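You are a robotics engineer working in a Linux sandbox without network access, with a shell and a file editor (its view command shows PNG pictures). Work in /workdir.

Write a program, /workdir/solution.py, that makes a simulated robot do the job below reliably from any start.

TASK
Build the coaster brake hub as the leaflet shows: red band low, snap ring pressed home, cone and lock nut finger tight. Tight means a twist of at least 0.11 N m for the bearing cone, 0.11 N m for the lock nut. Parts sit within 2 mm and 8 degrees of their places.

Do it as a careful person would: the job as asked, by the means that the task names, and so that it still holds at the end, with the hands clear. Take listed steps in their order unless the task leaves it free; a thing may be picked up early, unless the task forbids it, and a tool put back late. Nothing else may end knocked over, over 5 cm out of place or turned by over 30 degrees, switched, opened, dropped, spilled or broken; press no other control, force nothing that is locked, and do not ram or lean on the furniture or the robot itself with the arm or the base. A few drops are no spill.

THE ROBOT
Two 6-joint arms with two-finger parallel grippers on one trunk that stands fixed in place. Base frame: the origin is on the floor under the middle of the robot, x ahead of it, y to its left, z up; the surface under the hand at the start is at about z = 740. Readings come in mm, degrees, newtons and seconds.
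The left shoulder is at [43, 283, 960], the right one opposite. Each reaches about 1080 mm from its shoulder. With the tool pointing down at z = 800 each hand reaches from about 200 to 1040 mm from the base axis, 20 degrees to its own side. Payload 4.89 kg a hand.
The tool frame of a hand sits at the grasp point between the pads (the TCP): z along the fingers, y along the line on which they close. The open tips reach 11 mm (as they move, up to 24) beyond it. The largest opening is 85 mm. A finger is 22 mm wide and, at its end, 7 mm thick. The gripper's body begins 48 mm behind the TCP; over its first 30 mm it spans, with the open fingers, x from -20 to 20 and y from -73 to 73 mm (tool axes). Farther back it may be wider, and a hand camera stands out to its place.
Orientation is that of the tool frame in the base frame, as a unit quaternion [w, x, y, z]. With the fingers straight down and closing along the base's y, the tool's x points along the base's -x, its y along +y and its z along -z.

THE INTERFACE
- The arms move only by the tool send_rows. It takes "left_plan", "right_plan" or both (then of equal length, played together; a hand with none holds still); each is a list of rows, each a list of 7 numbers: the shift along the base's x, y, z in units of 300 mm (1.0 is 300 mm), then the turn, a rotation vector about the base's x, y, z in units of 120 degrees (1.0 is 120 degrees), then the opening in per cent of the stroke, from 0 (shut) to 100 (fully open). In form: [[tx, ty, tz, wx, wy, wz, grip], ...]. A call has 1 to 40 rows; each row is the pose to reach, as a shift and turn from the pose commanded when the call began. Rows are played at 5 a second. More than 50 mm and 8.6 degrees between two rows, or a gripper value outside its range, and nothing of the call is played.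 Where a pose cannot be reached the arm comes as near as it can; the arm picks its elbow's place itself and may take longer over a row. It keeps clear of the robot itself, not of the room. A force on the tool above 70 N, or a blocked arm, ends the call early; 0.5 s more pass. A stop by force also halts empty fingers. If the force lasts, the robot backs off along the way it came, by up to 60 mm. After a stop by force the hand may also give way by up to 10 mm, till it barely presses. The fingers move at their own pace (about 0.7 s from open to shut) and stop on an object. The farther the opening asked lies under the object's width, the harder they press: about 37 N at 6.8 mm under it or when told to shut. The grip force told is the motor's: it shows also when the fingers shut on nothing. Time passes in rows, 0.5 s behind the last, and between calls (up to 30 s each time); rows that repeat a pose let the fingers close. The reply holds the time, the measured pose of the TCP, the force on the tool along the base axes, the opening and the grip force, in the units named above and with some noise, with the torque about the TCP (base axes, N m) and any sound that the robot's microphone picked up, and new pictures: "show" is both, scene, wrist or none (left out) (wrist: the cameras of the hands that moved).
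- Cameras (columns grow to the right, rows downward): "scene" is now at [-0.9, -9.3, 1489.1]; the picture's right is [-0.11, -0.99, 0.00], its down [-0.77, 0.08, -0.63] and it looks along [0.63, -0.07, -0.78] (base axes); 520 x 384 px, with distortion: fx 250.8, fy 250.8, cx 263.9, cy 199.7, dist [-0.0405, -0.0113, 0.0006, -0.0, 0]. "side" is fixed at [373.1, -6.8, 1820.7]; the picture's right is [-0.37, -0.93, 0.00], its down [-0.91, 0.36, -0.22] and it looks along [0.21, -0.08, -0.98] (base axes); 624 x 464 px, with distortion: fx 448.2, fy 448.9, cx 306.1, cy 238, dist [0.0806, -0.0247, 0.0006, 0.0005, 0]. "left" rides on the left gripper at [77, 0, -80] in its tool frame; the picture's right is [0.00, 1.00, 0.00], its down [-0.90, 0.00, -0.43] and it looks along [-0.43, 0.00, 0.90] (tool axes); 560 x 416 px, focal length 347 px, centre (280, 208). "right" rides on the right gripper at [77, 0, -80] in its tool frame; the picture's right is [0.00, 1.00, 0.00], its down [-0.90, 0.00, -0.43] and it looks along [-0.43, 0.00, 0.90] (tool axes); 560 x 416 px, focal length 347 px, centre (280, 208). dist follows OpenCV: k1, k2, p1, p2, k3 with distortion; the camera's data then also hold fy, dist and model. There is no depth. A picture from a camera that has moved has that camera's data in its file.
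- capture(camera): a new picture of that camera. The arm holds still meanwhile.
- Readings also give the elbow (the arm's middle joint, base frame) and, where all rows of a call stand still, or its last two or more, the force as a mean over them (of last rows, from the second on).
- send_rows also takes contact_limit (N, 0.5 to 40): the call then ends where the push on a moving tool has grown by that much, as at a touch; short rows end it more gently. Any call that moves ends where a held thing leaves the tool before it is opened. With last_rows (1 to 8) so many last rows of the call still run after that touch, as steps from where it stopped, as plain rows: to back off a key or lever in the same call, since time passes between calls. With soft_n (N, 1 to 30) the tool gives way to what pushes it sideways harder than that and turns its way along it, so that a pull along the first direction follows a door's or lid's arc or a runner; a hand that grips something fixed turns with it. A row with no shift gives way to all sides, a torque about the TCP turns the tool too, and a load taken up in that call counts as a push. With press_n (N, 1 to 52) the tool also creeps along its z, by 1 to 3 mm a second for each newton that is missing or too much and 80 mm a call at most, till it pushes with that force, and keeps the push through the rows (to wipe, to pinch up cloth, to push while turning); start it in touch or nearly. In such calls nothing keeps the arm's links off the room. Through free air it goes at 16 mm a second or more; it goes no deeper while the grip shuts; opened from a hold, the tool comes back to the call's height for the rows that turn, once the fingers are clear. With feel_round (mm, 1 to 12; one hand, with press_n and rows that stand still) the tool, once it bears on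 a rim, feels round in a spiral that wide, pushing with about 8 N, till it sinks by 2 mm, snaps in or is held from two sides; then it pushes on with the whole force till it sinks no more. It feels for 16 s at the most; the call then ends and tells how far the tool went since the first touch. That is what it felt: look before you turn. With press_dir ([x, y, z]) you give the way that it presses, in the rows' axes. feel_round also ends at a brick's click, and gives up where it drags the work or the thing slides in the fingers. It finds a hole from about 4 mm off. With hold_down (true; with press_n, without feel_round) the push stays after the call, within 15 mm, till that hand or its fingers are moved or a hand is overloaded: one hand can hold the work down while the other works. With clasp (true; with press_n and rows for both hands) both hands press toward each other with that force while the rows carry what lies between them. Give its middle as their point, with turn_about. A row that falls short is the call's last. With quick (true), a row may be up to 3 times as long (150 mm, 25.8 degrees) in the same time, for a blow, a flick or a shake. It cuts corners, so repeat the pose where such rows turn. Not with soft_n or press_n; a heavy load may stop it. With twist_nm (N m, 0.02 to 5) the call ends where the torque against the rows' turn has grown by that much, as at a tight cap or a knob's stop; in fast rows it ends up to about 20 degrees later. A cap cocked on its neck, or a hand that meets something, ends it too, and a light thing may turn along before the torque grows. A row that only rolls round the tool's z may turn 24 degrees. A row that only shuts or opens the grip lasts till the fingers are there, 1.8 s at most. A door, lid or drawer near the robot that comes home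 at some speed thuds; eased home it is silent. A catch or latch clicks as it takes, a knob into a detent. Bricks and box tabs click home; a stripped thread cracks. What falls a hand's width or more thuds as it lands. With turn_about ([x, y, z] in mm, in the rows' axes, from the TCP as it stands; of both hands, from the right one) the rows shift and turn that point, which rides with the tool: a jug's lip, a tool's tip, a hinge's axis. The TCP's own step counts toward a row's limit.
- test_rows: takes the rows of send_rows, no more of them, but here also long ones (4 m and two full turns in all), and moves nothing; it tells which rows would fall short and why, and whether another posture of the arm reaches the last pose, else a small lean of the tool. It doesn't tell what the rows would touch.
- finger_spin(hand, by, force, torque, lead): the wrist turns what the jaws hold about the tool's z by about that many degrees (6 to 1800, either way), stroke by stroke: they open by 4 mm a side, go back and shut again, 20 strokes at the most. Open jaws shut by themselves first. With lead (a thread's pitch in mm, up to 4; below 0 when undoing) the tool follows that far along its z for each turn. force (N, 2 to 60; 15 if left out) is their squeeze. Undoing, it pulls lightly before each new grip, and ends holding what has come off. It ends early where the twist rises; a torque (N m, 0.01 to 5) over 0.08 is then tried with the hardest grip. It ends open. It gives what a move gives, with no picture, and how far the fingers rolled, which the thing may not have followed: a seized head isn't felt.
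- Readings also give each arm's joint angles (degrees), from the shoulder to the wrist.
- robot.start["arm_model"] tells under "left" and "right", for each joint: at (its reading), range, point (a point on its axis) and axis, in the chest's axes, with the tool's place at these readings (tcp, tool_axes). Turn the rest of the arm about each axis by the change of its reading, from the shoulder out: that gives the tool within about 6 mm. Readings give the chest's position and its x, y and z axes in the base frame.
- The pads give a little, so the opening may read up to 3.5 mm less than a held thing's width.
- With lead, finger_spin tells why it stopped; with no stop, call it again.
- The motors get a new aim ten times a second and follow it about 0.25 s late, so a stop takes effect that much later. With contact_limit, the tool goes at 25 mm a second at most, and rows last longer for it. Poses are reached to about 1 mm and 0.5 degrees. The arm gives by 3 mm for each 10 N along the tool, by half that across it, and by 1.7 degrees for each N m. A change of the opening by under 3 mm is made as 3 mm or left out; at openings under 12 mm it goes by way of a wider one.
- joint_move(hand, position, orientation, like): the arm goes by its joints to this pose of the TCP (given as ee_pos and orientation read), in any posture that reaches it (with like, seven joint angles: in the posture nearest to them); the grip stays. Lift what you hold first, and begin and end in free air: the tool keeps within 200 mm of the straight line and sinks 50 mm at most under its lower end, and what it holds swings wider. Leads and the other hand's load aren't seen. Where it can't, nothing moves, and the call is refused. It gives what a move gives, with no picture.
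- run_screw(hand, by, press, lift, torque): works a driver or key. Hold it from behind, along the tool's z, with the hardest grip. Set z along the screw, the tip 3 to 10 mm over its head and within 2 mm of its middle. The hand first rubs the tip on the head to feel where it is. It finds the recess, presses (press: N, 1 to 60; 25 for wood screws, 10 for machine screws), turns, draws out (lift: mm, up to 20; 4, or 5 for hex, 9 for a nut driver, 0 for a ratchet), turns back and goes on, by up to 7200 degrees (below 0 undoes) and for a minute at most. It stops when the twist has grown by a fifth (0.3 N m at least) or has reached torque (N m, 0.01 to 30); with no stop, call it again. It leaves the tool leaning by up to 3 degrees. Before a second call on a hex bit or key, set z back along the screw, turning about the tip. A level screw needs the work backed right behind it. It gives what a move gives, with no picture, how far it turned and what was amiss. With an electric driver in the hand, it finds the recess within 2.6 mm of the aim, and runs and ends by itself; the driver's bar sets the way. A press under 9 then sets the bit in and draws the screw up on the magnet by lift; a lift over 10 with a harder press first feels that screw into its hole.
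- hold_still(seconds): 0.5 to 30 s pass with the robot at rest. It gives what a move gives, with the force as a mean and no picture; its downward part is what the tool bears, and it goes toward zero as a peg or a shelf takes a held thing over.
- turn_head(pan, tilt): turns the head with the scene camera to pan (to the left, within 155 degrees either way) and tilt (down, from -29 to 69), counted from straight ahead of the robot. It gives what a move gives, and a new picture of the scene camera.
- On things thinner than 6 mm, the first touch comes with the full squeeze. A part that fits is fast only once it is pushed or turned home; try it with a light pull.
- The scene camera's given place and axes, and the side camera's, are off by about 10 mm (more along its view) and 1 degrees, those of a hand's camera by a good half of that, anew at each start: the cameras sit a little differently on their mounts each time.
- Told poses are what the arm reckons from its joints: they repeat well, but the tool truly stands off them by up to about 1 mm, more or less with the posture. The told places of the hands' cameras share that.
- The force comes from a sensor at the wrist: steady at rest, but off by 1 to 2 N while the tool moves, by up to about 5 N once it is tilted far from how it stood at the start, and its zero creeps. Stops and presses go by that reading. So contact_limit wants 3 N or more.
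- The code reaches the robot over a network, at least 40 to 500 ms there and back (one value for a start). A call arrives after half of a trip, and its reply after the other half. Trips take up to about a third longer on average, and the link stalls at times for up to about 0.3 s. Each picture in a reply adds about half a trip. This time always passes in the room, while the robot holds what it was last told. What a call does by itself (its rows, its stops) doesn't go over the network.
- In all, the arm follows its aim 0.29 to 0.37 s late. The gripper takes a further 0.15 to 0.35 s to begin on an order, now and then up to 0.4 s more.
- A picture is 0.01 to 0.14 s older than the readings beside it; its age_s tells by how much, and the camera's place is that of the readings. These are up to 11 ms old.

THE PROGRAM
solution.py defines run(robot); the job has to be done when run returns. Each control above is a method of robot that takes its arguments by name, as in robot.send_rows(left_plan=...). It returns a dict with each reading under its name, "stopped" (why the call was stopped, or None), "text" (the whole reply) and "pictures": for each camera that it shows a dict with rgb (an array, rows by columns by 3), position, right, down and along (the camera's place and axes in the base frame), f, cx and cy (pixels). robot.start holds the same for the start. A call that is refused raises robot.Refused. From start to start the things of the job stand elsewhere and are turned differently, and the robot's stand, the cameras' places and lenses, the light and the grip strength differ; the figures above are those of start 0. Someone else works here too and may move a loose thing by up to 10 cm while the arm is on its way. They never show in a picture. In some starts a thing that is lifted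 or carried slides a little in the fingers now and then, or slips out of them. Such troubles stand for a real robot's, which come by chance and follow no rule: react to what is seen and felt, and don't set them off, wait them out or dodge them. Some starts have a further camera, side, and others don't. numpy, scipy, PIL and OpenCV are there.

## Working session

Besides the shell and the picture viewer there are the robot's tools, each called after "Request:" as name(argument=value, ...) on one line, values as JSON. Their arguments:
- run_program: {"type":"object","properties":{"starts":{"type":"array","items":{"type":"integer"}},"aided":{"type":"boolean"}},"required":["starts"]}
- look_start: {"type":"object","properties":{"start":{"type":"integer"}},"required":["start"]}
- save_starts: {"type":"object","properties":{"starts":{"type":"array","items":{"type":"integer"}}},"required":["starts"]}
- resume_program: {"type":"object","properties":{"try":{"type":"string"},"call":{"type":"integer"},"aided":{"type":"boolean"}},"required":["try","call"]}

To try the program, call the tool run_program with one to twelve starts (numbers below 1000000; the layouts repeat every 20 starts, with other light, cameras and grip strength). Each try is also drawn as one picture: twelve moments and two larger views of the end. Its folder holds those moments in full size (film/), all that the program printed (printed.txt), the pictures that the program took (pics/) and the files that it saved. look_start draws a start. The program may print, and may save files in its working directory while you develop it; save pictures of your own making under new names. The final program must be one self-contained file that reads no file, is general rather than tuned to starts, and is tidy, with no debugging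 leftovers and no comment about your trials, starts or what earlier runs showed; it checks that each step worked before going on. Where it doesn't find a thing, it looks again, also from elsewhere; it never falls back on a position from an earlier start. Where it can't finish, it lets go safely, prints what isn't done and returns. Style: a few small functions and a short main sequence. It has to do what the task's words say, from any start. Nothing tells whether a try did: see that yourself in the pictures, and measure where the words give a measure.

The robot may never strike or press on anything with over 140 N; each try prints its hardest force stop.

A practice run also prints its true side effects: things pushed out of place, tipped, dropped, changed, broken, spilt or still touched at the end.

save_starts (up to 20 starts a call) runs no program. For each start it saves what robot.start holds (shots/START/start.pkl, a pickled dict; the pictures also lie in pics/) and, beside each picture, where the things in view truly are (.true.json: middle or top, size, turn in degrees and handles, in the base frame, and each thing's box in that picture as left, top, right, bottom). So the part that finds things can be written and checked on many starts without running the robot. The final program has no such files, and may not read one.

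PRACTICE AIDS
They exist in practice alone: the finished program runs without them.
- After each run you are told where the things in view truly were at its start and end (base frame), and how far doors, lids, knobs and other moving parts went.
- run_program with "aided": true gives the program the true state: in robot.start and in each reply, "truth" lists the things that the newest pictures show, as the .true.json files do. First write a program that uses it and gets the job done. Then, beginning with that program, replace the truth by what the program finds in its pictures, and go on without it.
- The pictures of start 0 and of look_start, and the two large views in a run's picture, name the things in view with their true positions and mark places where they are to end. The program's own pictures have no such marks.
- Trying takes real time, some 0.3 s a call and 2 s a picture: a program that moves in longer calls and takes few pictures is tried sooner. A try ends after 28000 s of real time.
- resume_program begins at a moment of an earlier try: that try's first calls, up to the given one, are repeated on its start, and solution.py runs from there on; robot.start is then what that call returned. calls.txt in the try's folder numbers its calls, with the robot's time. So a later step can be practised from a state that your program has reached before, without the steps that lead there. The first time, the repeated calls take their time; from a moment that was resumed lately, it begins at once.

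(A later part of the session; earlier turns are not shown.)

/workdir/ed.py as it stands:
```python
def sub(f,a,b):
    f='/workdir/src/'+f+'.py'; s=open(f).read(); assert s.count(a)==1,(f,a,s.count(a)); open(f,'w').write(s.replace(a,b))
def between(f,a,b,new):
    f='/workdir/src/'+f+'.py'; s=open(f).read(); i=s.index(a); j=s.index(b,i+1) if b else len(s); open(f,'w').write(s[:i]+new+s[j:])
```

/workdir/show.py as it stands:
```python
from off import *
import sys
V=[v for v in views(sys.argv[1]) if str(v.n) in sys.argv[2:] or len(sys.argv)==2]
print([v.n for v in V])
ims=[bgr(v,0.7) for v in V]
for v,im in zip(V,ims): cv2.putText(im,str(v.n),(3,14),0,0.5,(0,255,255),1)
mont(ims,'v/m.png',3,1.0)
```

```bash
cd /workdir && cut -c1-170 runs/023_start11/printed.txt | head -120; sed -n '425,440p;459,470p' runs/023_start3/log.txt | cut -c1-330
```

```text
[44]   seat hub sprocket [6.89 0.73]
[44]   seat large dust cover [6.67 0.73]
[44]   seat small dust cover [7.   0.78]
[44]   seat large ball ring [6.   0.64]
[44]   seat large ball ring [7.   0.65]
[44]   seat small ball ring [7.   0.54]
[44]   seat snap ring [6.   0.51]
[44]   seat lock nut [1.63 0.59]
[44]   found hub shell 1.61 [ 783.34 -141.15  775.  ] tilt 0
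[44]   found driver 1.45 [ 751.42 -217.68  760.  ] tilt 0
[44]   found brake shoe 1.44 [ 484.9  -440.51  753.  ] tilt 0
[44]   found brake shoe 1.44 [ 485.22 -112.8   753.  ] tilt 0
[44]   found clutch cone 1.55 [ 536.45 -160.07  752.  ] tilt 0
[44]   found bearing cone 1.53 [ 569.99 -350.44  757.5 ] tilt 0
[44]   found clutch spring 1.27 [ 569.95 -484.62  759.  ] tilt 0
[54] right 0 [ 1.87 -1.9  -7.67  0.1  -0.73  0.23]
[54]   fixture 0.59 [ 599.76 -159.2   739.19] bias [-0.11  0.35  0.81]
[65] left 0 [-2.58 -0.4   0.24  0.06  0.29 -0.35]
[65]   fixture 0.60 [ 599.59 -159.01  740.7 ] bias [ 0.06  0.17 -0.7 ]
[65] STEP 0 large dust cover t=142
[70]   inspect 1.52 [550.14  10.42 764.  ] [ 0.27 -0.25  0.  ] tilt 0.0 yaw -62 ['1.47/4', '1.45/4', '1.33/10', '1.14/1']
[70]   plan right pitch -28 side 0 held [-1.17  0.   19.26] yaws 28 60 tilts 28 28 [ 599.65 -158.84  774.  ]
[73]   hover 0.69 [1.   0.84] [0.11 0.4  0.  ]
[75]    sink  -0.2 [ 0.3 -0.8  2.6]
[76]   grip 52.0 [ 0.35  0.01 -0.25] [ 0.43 -0.87  2.53]
[79]   in hand 0.72 (0.72) [-0.   -0.04  0.37] [-0.    0.82 -0.  ] width 52.0
[79]   axle 0.83 [-0.43 -0.61  0.  ]
[85]    settle 5 [  0.3   -0.08 123.56]
[86]    sink  0.3 [ 0.2 -1.8  2.3]
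[92]    settle 5 [-0.4  -0.48 12.86]
[93]    sink  the force on the tool changed by as muc 2.2 [ 0.3 -1.9  2.6]
[101]   seated 0.67 [-0.24  1.54 -1.45] [-2.5  -1.24  0.25] [([600.0, -160.0, 776.0], -31.0, 0, [774.0, 778.0])]
[101] STEP 1 large ball ring t=237
[106]   inspect 1.47 [509.55  90.92 765.  ] [0.56 0.11 0.  ] tilt 0.0 yaw -63 ['1.36/3', '1.07/15', '1.07/2', '1.06/16']
[106]   plan right pitch -28 side 7.5 held [-9.61 -0.   24.02] yaws 42 15 tilts 28 28 [ 599.65 -158.84  778.  ]
[110]   hover 0.62 [1.   0.78] [-0.32  0.15  0.  ]
[112]    sink  -0.4 [-0.1 -0.8  2.4]
[113]   grip 40.0 [ 0.39  0.11 -0.41] [-0.01 -0.85  2.53]
[116]   in hand 0.49 (0.49) [ 0.78  0.08 -0.24] [ 0.01 -0.91  0.01] width 39.6
[116]   axle 0.78 [-1.14 -0.45  0.  ]
[117]    settle 0 [  0.14   0.16 120.84]
[118]    sink  0.3 [ 0.9 -1.9  2.4]
[122]    settle 4 [ 0.04 -0.34  9.34]
[123]    sink  2.0 [ 1.1 -6.1  8.6]
[131]   seated 0.40 [ 0.54 -0.78  0.83] [ 0.11  0.66 -0.23] [([600.0, -160.0, 781.0], -88.0, 0, [778.0, 784.0]), ([663.0, 163.0, 765.0], -63.0, 0, [762.0, 768.0])]
[131] STEP 2 clutch spring t=310
[135]   inspect 1.33 [ 569.75 -484.44  759.  ] [-0.2   0.18  0.  ] tilt 0.0 yaw -1 ['1.33/0', '1.28/3', '1.24/11', '1.20/11']
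[135]   plan right pitch -28 side 7.5 held [-10.79   0.    27.15] yaws -16 15 tilts 28 28 [ 599.65 -158.84  796.  ]
[138]   hover 0.68 [1.   0.64] [ 0.16 -0.62  0.  ]
[140]    sink  0.3 [ 0.5 -0.6  2.4]
[141]   grip 16.0 [-0.24  0.39  0.27] [ 0.56 -0.58  2.27]
[144]   in hand 0.69 (0.69) [-0.7  -0.1  -0.53] [ 0.01 -0.44  0.01] width 16.0
[144]   axle 0.69 [-0.3  -0.47  0.  ]
[145]    settle 0 [ -0.21   0.2  102.85]
[146]    sink  the force on the tool changed by as muc 101.0 [ 0.6 -0.8  3.7]
[147]    feel  [-0.01 -0.1  49.55] [ 0.51 -1.24  3.06]
[148]    sink  1.2 [-0.4 -1.6  6.5]
[157]   seated 0.70 [-0.51  0.68  1.72] [ 1.18 -0.61  0.33] [([600.0, -159.0, 803.0], -49.0, 0, [796.0, 810.0])]
[157] STEP 3 brake shoe t=376
[162]   inspect 1.49 [ 484.48 -440.66  753.  ] [-0.43 -0.15  0.  ] tilt 0.0 yaw 85 ['1.49/0', '1.45/0', '1.16/0', '1.13/7']
[162]   plan right pitch -28 side 4 held [-19.3    0.    36.09] yaws -95 0 tilts 28 28 [ 599.65 -158.84  785.  ]
[165]   hover 0.74 [1.   0.77] [0.62 0.22 0.  ]
[168]    sink  -0.1 [-0.3  0.1  0.1]
[169]   grip 31.6 [ 0.22 -0.25 -0.12] [-0.09  0.01  0.28]
[172]   in hand 0.60 (0.59) [-1.88 -0.19  1.63] [-0.05  1.79 -0.03] width 31.6
[172]   axle 0.72 [-0.47 -0.07  0.  ]
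[180]    settle 5 [ 0.66 -0.57 13.63]
[181]    sink  0.4 [ 0.5 -1.3  1.8]
[182]    in True [ 1.16 -0.47  1.73] [-0.1 -1.4  2.2]
[183]    sink  0.6 [ 0.1 -0.7  1.5]
[192]   seated 0.63 [ 0.82  0.28 -0.85] [-0.12  1.23  1.52] [([485.0, -114.0, 753.0], 95.0, 0, [740.0, 766.0]), ([591.0, -160.0, 798.0], 92.0, 0, [785.0, 811.0])]
[192] STEP 4 brake shoe t=444
[196]   inspect 1.46 [ 484.99 -112.69  753.  ] [-0.23  0.11  0.  ] tilt 0.0 yaw -174 ['1.46/0', '1.46/0', '1.45/0', '1.04/9']
[196]   plan left pitch -14 side -4 held [ 6.97  0.   36.22] yaws -174 0 tilts 14 14 [ 599.65 -158.84  785.  ]
[200]   hover 0.67 [1.   0.69] [ 0.25 -0.23  0.  ]
[202]    sink  0.2 [-0.6 -1.1  0.4]
[203]   grip 31.6 [-0.09  0.22  0.15] [-0.43 -0.74  0.6 ]
[206]   in hand 0.58 (0.58) [-0.01 -0.07  0.32] [ 0.03 -0.42 -0.04] width 31.6
[206]   axle 0.58 [ 0.   -0.19  0.  ]
[208]    settle 0 [-0.3   0.16 13.9 ]
[209]    sink  0.1 [ 0.2  0.1 -0.2]
[210]    in True [0.5  0.26 1.8 ] [ 0.7 -0.3  0.4]
[211]    sink  1.6 [-0.2  0.6  3.1]
[220]   seated 0.67 [ 0.45  1.64 -0.88] [ 2.15 -1.05  6.38] [([610.0, -158.0, 798.0], -82.0, 0, [785.0, 811.0]), ([591.0, -160.0, 798.0], 92.0, 0, [785.0, 811.0])]
[220] STEP 5 clutch cone t=461
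[226]   inspect 1.49 [ 536.51 -159.93  752.  ] [0.06 0.14 0.  ] tilt 0.0 yaw 0 ['1.49/0', '1.14/0', '1.14/0', '1.14/0']
[226]   plan right pitch -28 side -4 held [-2.81  0.   32.88] yaws 105 15 tilts 28 28 [ 599.65 -158.84  807.  ]
[229]   hover 0.72 [1.   0.63] [-0.17 -0.29  0.  ]
[231]    sink  -0.0 [-0.9 -0.8  1.2]
[232]   grip 30.8 [-0.07 -0.24 -0.04] [-0.59 -0.78  1.06]
[235]   in hand 0.74 (0.74) [ 0.41 -0.04 -0.14] [ 0.02 -0.76  0.01] width 30.8
[235]   axle 0.48 [-0.72 -0.28  0.  ]
[237]    settle 0 [-0.02  0.18 90.99]
[238]    sink  0.4 [ 0.4 -1.   2. ]
[244]    settle 5 [-0.22  0.08  7.19]
[245]    sink  the force on the tool changed by as muc 4.7 [ 0.4 -1.1  3.5]
[246]    feel  [ 2.68 -0.02 -0.31] [ 0.54 -1.02  5.58]
[255]   seated 0.75 [ 1.57  0.84 -0.24] [-0.85  0.52 -0.32] [([602.0, -159.0, 818.0], -104.0, 1, [806.0, 831.0])]
[255] STEP 6 hub shell t=606
[255]   pinch right 1.8721809409364538 6
[258]    sink  -0.1 [ 0.1 -1.1  2. ]
[264]    settle 5 [ 0.45 -0.9   0.  ]
[265]   pinched 32.0 [ 0.52 -1.42  2.45]
[271]   inspect 1.38 [ 783.45 -141.22  775.  ] [ 0.11 -0.06  0.  ] tilt 0.0 yaw 1 ['1.38/0', '1.34/179', '1.02/0', '1.02/8']
[271]   plan right pitch 0 side 0 held [ 0.    0.   82.97] yaws 16 15 tilts 0 0 [ 599.65 -158.84  778.  ]
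[274]   hover 0.64 [0.94 0.9 ] [-0.14  0.02  0.  ]
[276]    sink  -0.3 [ 0.2 -0.4  0.8]
[277]   grip 46.8 [ 0.27 -0.15 -0.26] [-0.3  -0.64  2.23]
[280]   in hand 0.49 (0.49) [ 0.54 -0.08  0.02] [-0.02  0.47 -0.  ] width 46.8
[280]   axle 0.00 [0. 0. 0.]
[281]    settle 0 [  0.26   0.23 119.68]
[282]    sink  0.4 [-0.5 -0.4 -2.2]
[288]    settle 5 [ 0.56  0.03 32.98]
[289]    sink  the force on the tool changed by as muc 8.2 [-0.5 -0.1 -2. ]
[290]    feel  it sank and bears again, or is held from two side [ 0.46 -0.37  1.08] [-0.64 -0.16  0.78]
[299]   seated 0.70 [0.25 0.57 0.6 ] [ 0.2  -0.09 -0.37] [([600.0, -159.0, 813.0], 145.0, 0, [778.0, 848.0])]
[299] STEP 7 large ball ring t=698
[305]   inspect 1.45 [663.03 163.77 765.  ] [0.34 0.16 0.  ] tilt 0.0 yaw -63 ['1.26/6', '1.13/15', '1.07/2', '1.06/17']
[305]   plan right pitch 0 side 7.5 held [-7.5  -0.   25.55] yaws 42 15 tilts 0 0 [ 599.65 -158.84  846.5 ]
[309]   hover 0.56 [1.   0.73] [0.24 0.31 0.  ]
436 743 924.6 send_rows {'left_plan': 12, 'contact_limit': 4} [550.3, -110.9, 887.7] 36.7 [0.3, -0.2, 1.7] [0.03, 0.01, 0.02] 
437 751 927.5 send_rows {'left_plan': 10, 'press_n': 15} [550.2, -111.2, 887.2] 37.5 [-2.4, 2.1, 15.0] [0.1, 0.03, 0.01] 
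438 759 930.4 send_rows {'left_plan': 10, 'press_n': 30} [550.4, -111.5, 887.0] 35.6 [-5.3, 5.4, 30.6] [0.12, 0.15, 0.01] 
439 767 933.4 send_rows {'left_plan': 10, 'press_n': 42} [549.9, -111.0, 885.8] 36.1 [-10.7, 8.0, 43.3] [0.27, 0.23, 0.0] heard: snap
440 772 935.5 send_rows {'left_plan': 10} [550.3, -110.7, 897.2] 36.7 [0.8, 0.2, -1.0] [-0.04, 0.08, -0.02] stopped in row 8 (left hand): the held thing left the tool; the commanded pose is now the measured one
441 773 938.0 send_rows {'left_plan': 8} [550.1, -110.7, 925.4] 36.7 [0.4, -0.6, -1.2] [0.1, 0.04, -0.02] 
442 774 939.7 send_rows {'left_plan': 3} [571.0, -122.8, 928.5] 36.7 [0.5, 0.0, -0.8] [-0.03, 0.09, -0.01] 
443 775 None capture {'camera': 'left'} None None None None taken
444 776 942.5 send_rows {'left_plan': 7} [539.7, -104.9, 932.2] 36.7 [0.7, -0.4, 0.6] [0.14, 0.12, 0.04] 
445 776 None capture {'camera': 'left'} None None None None taken
447 779 947.0 send_rows {'left_plan': 13} [659.7, 173.5, 858.8] 36.7 [-0.2, -0.3, -0.9] [0.01, -0.04, 0.0] 
448 779 None capture {'camera': 'left'} None None None None taken
449 781 951.5 send_rows {'left_plan': 16} [639.9, 185.7, 862.3] 36.7 [0.7, 0.0, -0.9] [-0.02, 0.09, -0.02] 
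450 782 None capture {'camera': 'left'} None None None None taken
451 786 956.3 send_rows {'left_plan': 3} [639.9, 185.7, 862.3] 31.9 [0.8, -0.2, -0.5] [0.01, 0.1, -0.02] 
452 788 960.8 send_rows {'left_plan': 18} [632.0, 186.4, 829.2] 31.9 [0.4, 0.0, -0.7] [-0.01, 0.03, 0.0] 
```

```bash
cd /workdir && sed -n '79,92p;114,128p;268,282p' runs/023_start3/log.txt | cut -c1-120; sed -n '317,324p' runs/023_start11/log.txt | cut -c1-150
```

```text
79 167 198.7 send_rows {'left_plan': 3} [552.6, -114.7, 918.6] 51.5 [-1.0, 0.1, -0.9] [-0.04, -0.12, -0.02] 
80 169 200.0 send_rows {'left_plan': 2} [553.7, -114.9, 918.5] 51.5 [-1.1, -0.2, -0.8] [-0.01, -0.15, -0.03] 
81 171 201.3 send_rows {'left_plan': 2} [552.6, -114.8, 918.7] 51.5 [-1.0, 0.0, -0.6] [-0.03, -0.14, -0.03] 
82 172 202.6 send_rows {'left_plan': 2} [552.3, -115.8, 918.7] 51.5 [-0.8, -0.4, -0.8] [0.02, -0.1, -0.02] 
83 174 203.9 send_rows {'left_plan': 2} [553.6, -114.9, 918.6] 51.5 [-1.0, -0.4, -0.8] [0.0, -0.14, -0.03] 
84 176 205.2 send_rows {'left_plan': 2} [553.6, -114.9, 918.6] 51.5 [-0.7, -0.3, -0.8] [-0.02, -0.09, -0.01] 
85 177 206.6 send_rows {'left_plan': 2} [552.6, -114.7, 918.4] 51.5 [-1.0, 0.2, -0.5] [-0.07, -0.13, 0.0] 
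86 186 213.3 send_rows {'left_plan': 29, 'contact_limit': 8} [552.3, -115.2, 807.3] 51.5 [-0.6, -0.5, -0.1] [-0.03, -0.1
87 188 214.6 send_rows {'left_plan': 2} [553.4, -115.2, 807.3] 51.5 [-1.1, 0.0, -1.2] [-0.04, -0.13, -0.04] 
88 190 215.9 send_rows {'left_plan': 2} [553.4, -115.2, 807.4] 51.5 [-1.0, 0.0, -0.9] [-0.07, -0.13, -0.04] 
89 192 217.2 send_rows {'left_plan': 2} [552.3, -115.1, 807.5] 51.5 [-0.6, 0.4, -0.8] [-0.1, -0.08, 0.01] 
90 193 218.6 send_rows {'left_plan': 2} [553.4, -115.1, 807.2] 51.5 [-0.2, -0.4, -1.0] [0.0, -0.03, 0.01] 
91 195 219.9 send_rows {'left_plan': 2} [553.3, -115.2, 807.3] 51.5 [-0.6, 0.0, -1.0] [-0.04, -0.07, -0.01] 
92 197 221.8 send_rows {'left_plan': 5, 'contact_limit': 8} [552.4, -115.0, 794.4] 51.5 [-0.2, -0.2, 1.7] [0.04, -0.07, 
115 231 267.0 send_rows {'left_plan': 2} [553.2, -111.8, 924.4] 39.5 [-0.2, -0.2, -0.9] [-0.02, -0.01, -0.01] 
116 232 268.4 send_rows {'left_plan': 2} [553.8, -112.5, 924.6] 39.5 [-0.3, -0.2, -1.2] [0.0, 0.0, -0.03] 
117 233 269.7 send_rows {'left_plan': 2} [553.8, -112.4, 924.6] 39.5 [-0.4, -0.4, -1.1] [0.03, -0.01, -0.04] 
118 234 271.0 send_rows {'left_plan': 2} [552.7, -112.5, 924.7] 39.5 [-0.8, -0.4, -1.3] [0.04, -0.08, -0.06] 
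119 235 272.3 send_rows {'left_plan': 2} [553.9, -112.6, 924.5] 39.5 [-0.4, -0.3, -1.3] [0.01, -0.01, -0.03] 
120 236 273.6 send_rows {'left_plan': 2} [554.1, -111.5, 924.5] 39.5 [-0.4, -0.1, -1.1] [-0.03, -0.03, -0.03] 
121 242 280.4 send_rows {'left_plan': 29, 'contact_limit': 8} [553.7, -111.7, 814.2] 39.5 [-0.7, -0.4, -1.0] [0.0, -0.04
122 243 281.7 send_rows {'left_plan': 2} [553.7, -111.7, 814.0] 39.5 [-0.7, -0.4, -0.7] [-0.01, -0.07, -0.03] 
123 244 283.0 send_rows {'left_plan': 2} [553.1, -112.7, 814.1] 39.5 [-0.4, -0.2, -0.7] [-0.01, -0.04, -0.02] 
124 245 284.4 send_rows {'left_plan': 2} [553.2, -112.7, 814.1] 39.5 [-0.7, -0.3, -0.6] [-0.01, -0.08, -0.03] 
125 246 285.7 send_rows {'left_plan': 2} [553.3, -111.6, 814.0] 39.5 [-0.6, -0.5, -0.9] [0.02, -0.03, -0.05] 
126 247 287.0 send_rows {'left_plan': 2} [553.3, -112.9, 813.9] 39.5 [-0.9, -0.5, -1.0] [0.03, -0.08, -0.06] 
127 248 288.3 send_rows {'left_plan': 2} [553.4, -112.9, 813.9] 39.5 [-0.5, -0.7, -0.9] [0.05, -0.03, -0.05] 
128 249 290.0 send_rows {'left_plan': 4, 'contact_limit': 8} [553.7, -111.7, 804.8] 39.5 [-1.1, 0.3, 2.4] [-0.05, -0.02,
129 251 291.9 send_rows {'left_plan': 3} [553.8, -111.7, 804.0] 47.6 [-0.5, -0.1, -0.7] [-0.03, -0.05, -0.01] 
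274 461 593.2 send_rows {'right_plan': 2} [550.8, -111.7, 980.0] 46.8 [0.1, 0.1, -2.1] [-0.02, -0.01, -0.01] 
275 466 598.7 send_rows {'right_plan': 23, 'contact_limit': 8} [551.3, -111.8, 891.9] 46.8 [-0.2, -0.1, -1.8] [0.02, -0.
276 467 600.0 send_rows {'right_plan': 2} [551.4, -111.7, 892.0] 46.8 [-0.4, -0.2, -1.8] [0.03, -0.07, -0.01] 
277 468 601.4 send_rows {'right_plan': 2} [550.5, -110.6, 892.3] 46.8 [-0.7, 0.0, -1.7] [0.0, -0.12, -0.02] 
278 469 602.7 send_rows {'right_plan': 2} [550.5, -110.7, 892.3] 46.8 [-0.4, -0.1, -1.7] [0.01, -0.09, -0.01] 
279 470 604.0 send_rows {'right_plan': 2} [551.4, -111.6, 892.4] 46.8 [0.0, 0.0, -2.2] [-0.01, -0.01, -0.01] 
280 471 605.3 send_rows {'right_plan': 2} [550.9, -110.7, 892.6] 46.8 [0.0, 0.2, -1.8] [-0.03, -0.01, -0.01] 
281 472 606.7 send_rows {'right_plan': 2} [550.9, -110.8, 892.6] 46.8 [0.3, -0.3, -1.9] [0.03, 0.02, -0.01] 
282 474 609.6 send_rows {'right_plan': 10, 'contact_limit': 8} [551.2, -111.4, 860.5] 46.8 [-0.7, 0.7, 3.1] [-0.14, -0.0
283 476 611.7 send_rows {'right_plan': 3} [551.1, -111.5, 860.6] 54.9 [-0.3, 0.0, 0.5] [-0.01, -0.05, -0.01] 
284 477 613.7 send_rows {'right_plan': 5} [550.9, -111.6, 873.3] 54.9 [0.1, 0.1, 0.4] [-0.02, 0.02, -0.03] 
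285 479 615.5 send_rows {'right_plan': 4} [550.8, -111.7, 903.6] 54.9 [-0.3, -0.2, 0.5] [0.02, -0.07, -0.02] 
286 480 617.6 send_rows {'right_plan': 5} [575.3, -111.7, 878.9] 54.9 [-0.4, -0.5, 0.8] [0.06, -0.07, 0.0] 
287 481 None capture {'camera': 'right'} None None None None taken
288 483 623.8 send_rows {'right_plan': 23} [538.3, -132.7, 878.8] 54.9 [0.1, -0.7, 0.8] [0.07, 0.0, -0.01] 
324 595 760.9 send_rows {'right_plan': 9, 'contact_limit': 4} [592.8, -161.4, 872.7] 40.0 [-0.6, -0.3, 2.7] [0.02, -0.02, 0.0] 
325 600 762.6 send_rows {'left_plan': 3} [380.5, 560.0, 1100.5] 45.6 [0.1, -0.8, -0.4] [0.12, 0.01, -0.01] 
326 603 764.0 send_rows {'left_plan': 2} [380.5, 560.0, 1100.5] 45.6 [0.2, -0.6, -0.3] [0.1, 0.03, -0.01] 
```

View /workdir/runs/023_start3/film.png

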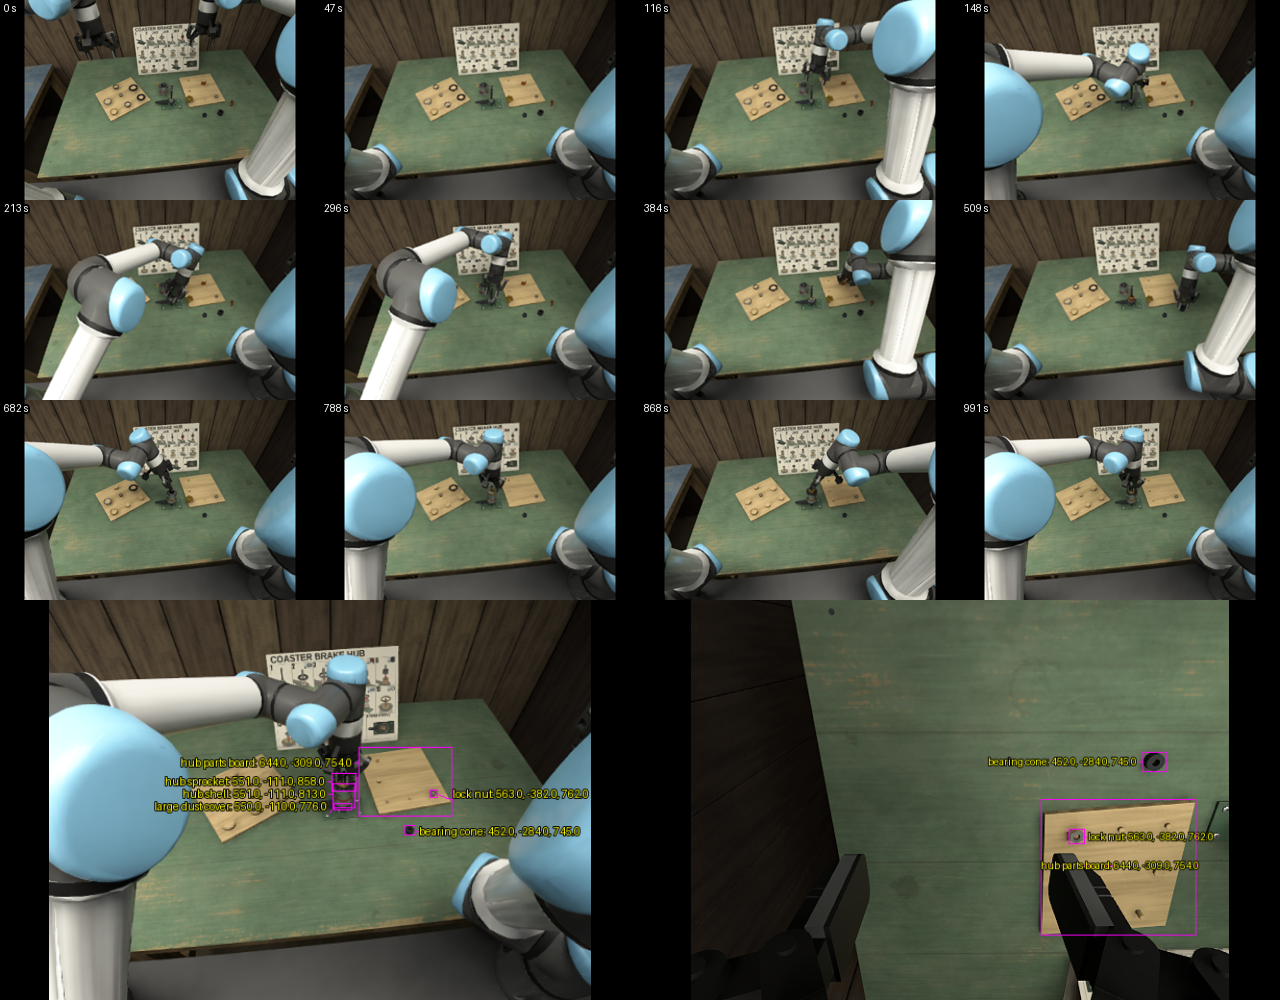

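```bash
cd /workdir
python3 show.py runs/023_start3 448 450 443 445 && echo ok
```

```text
[443, 445, 448, 450]
ok
```

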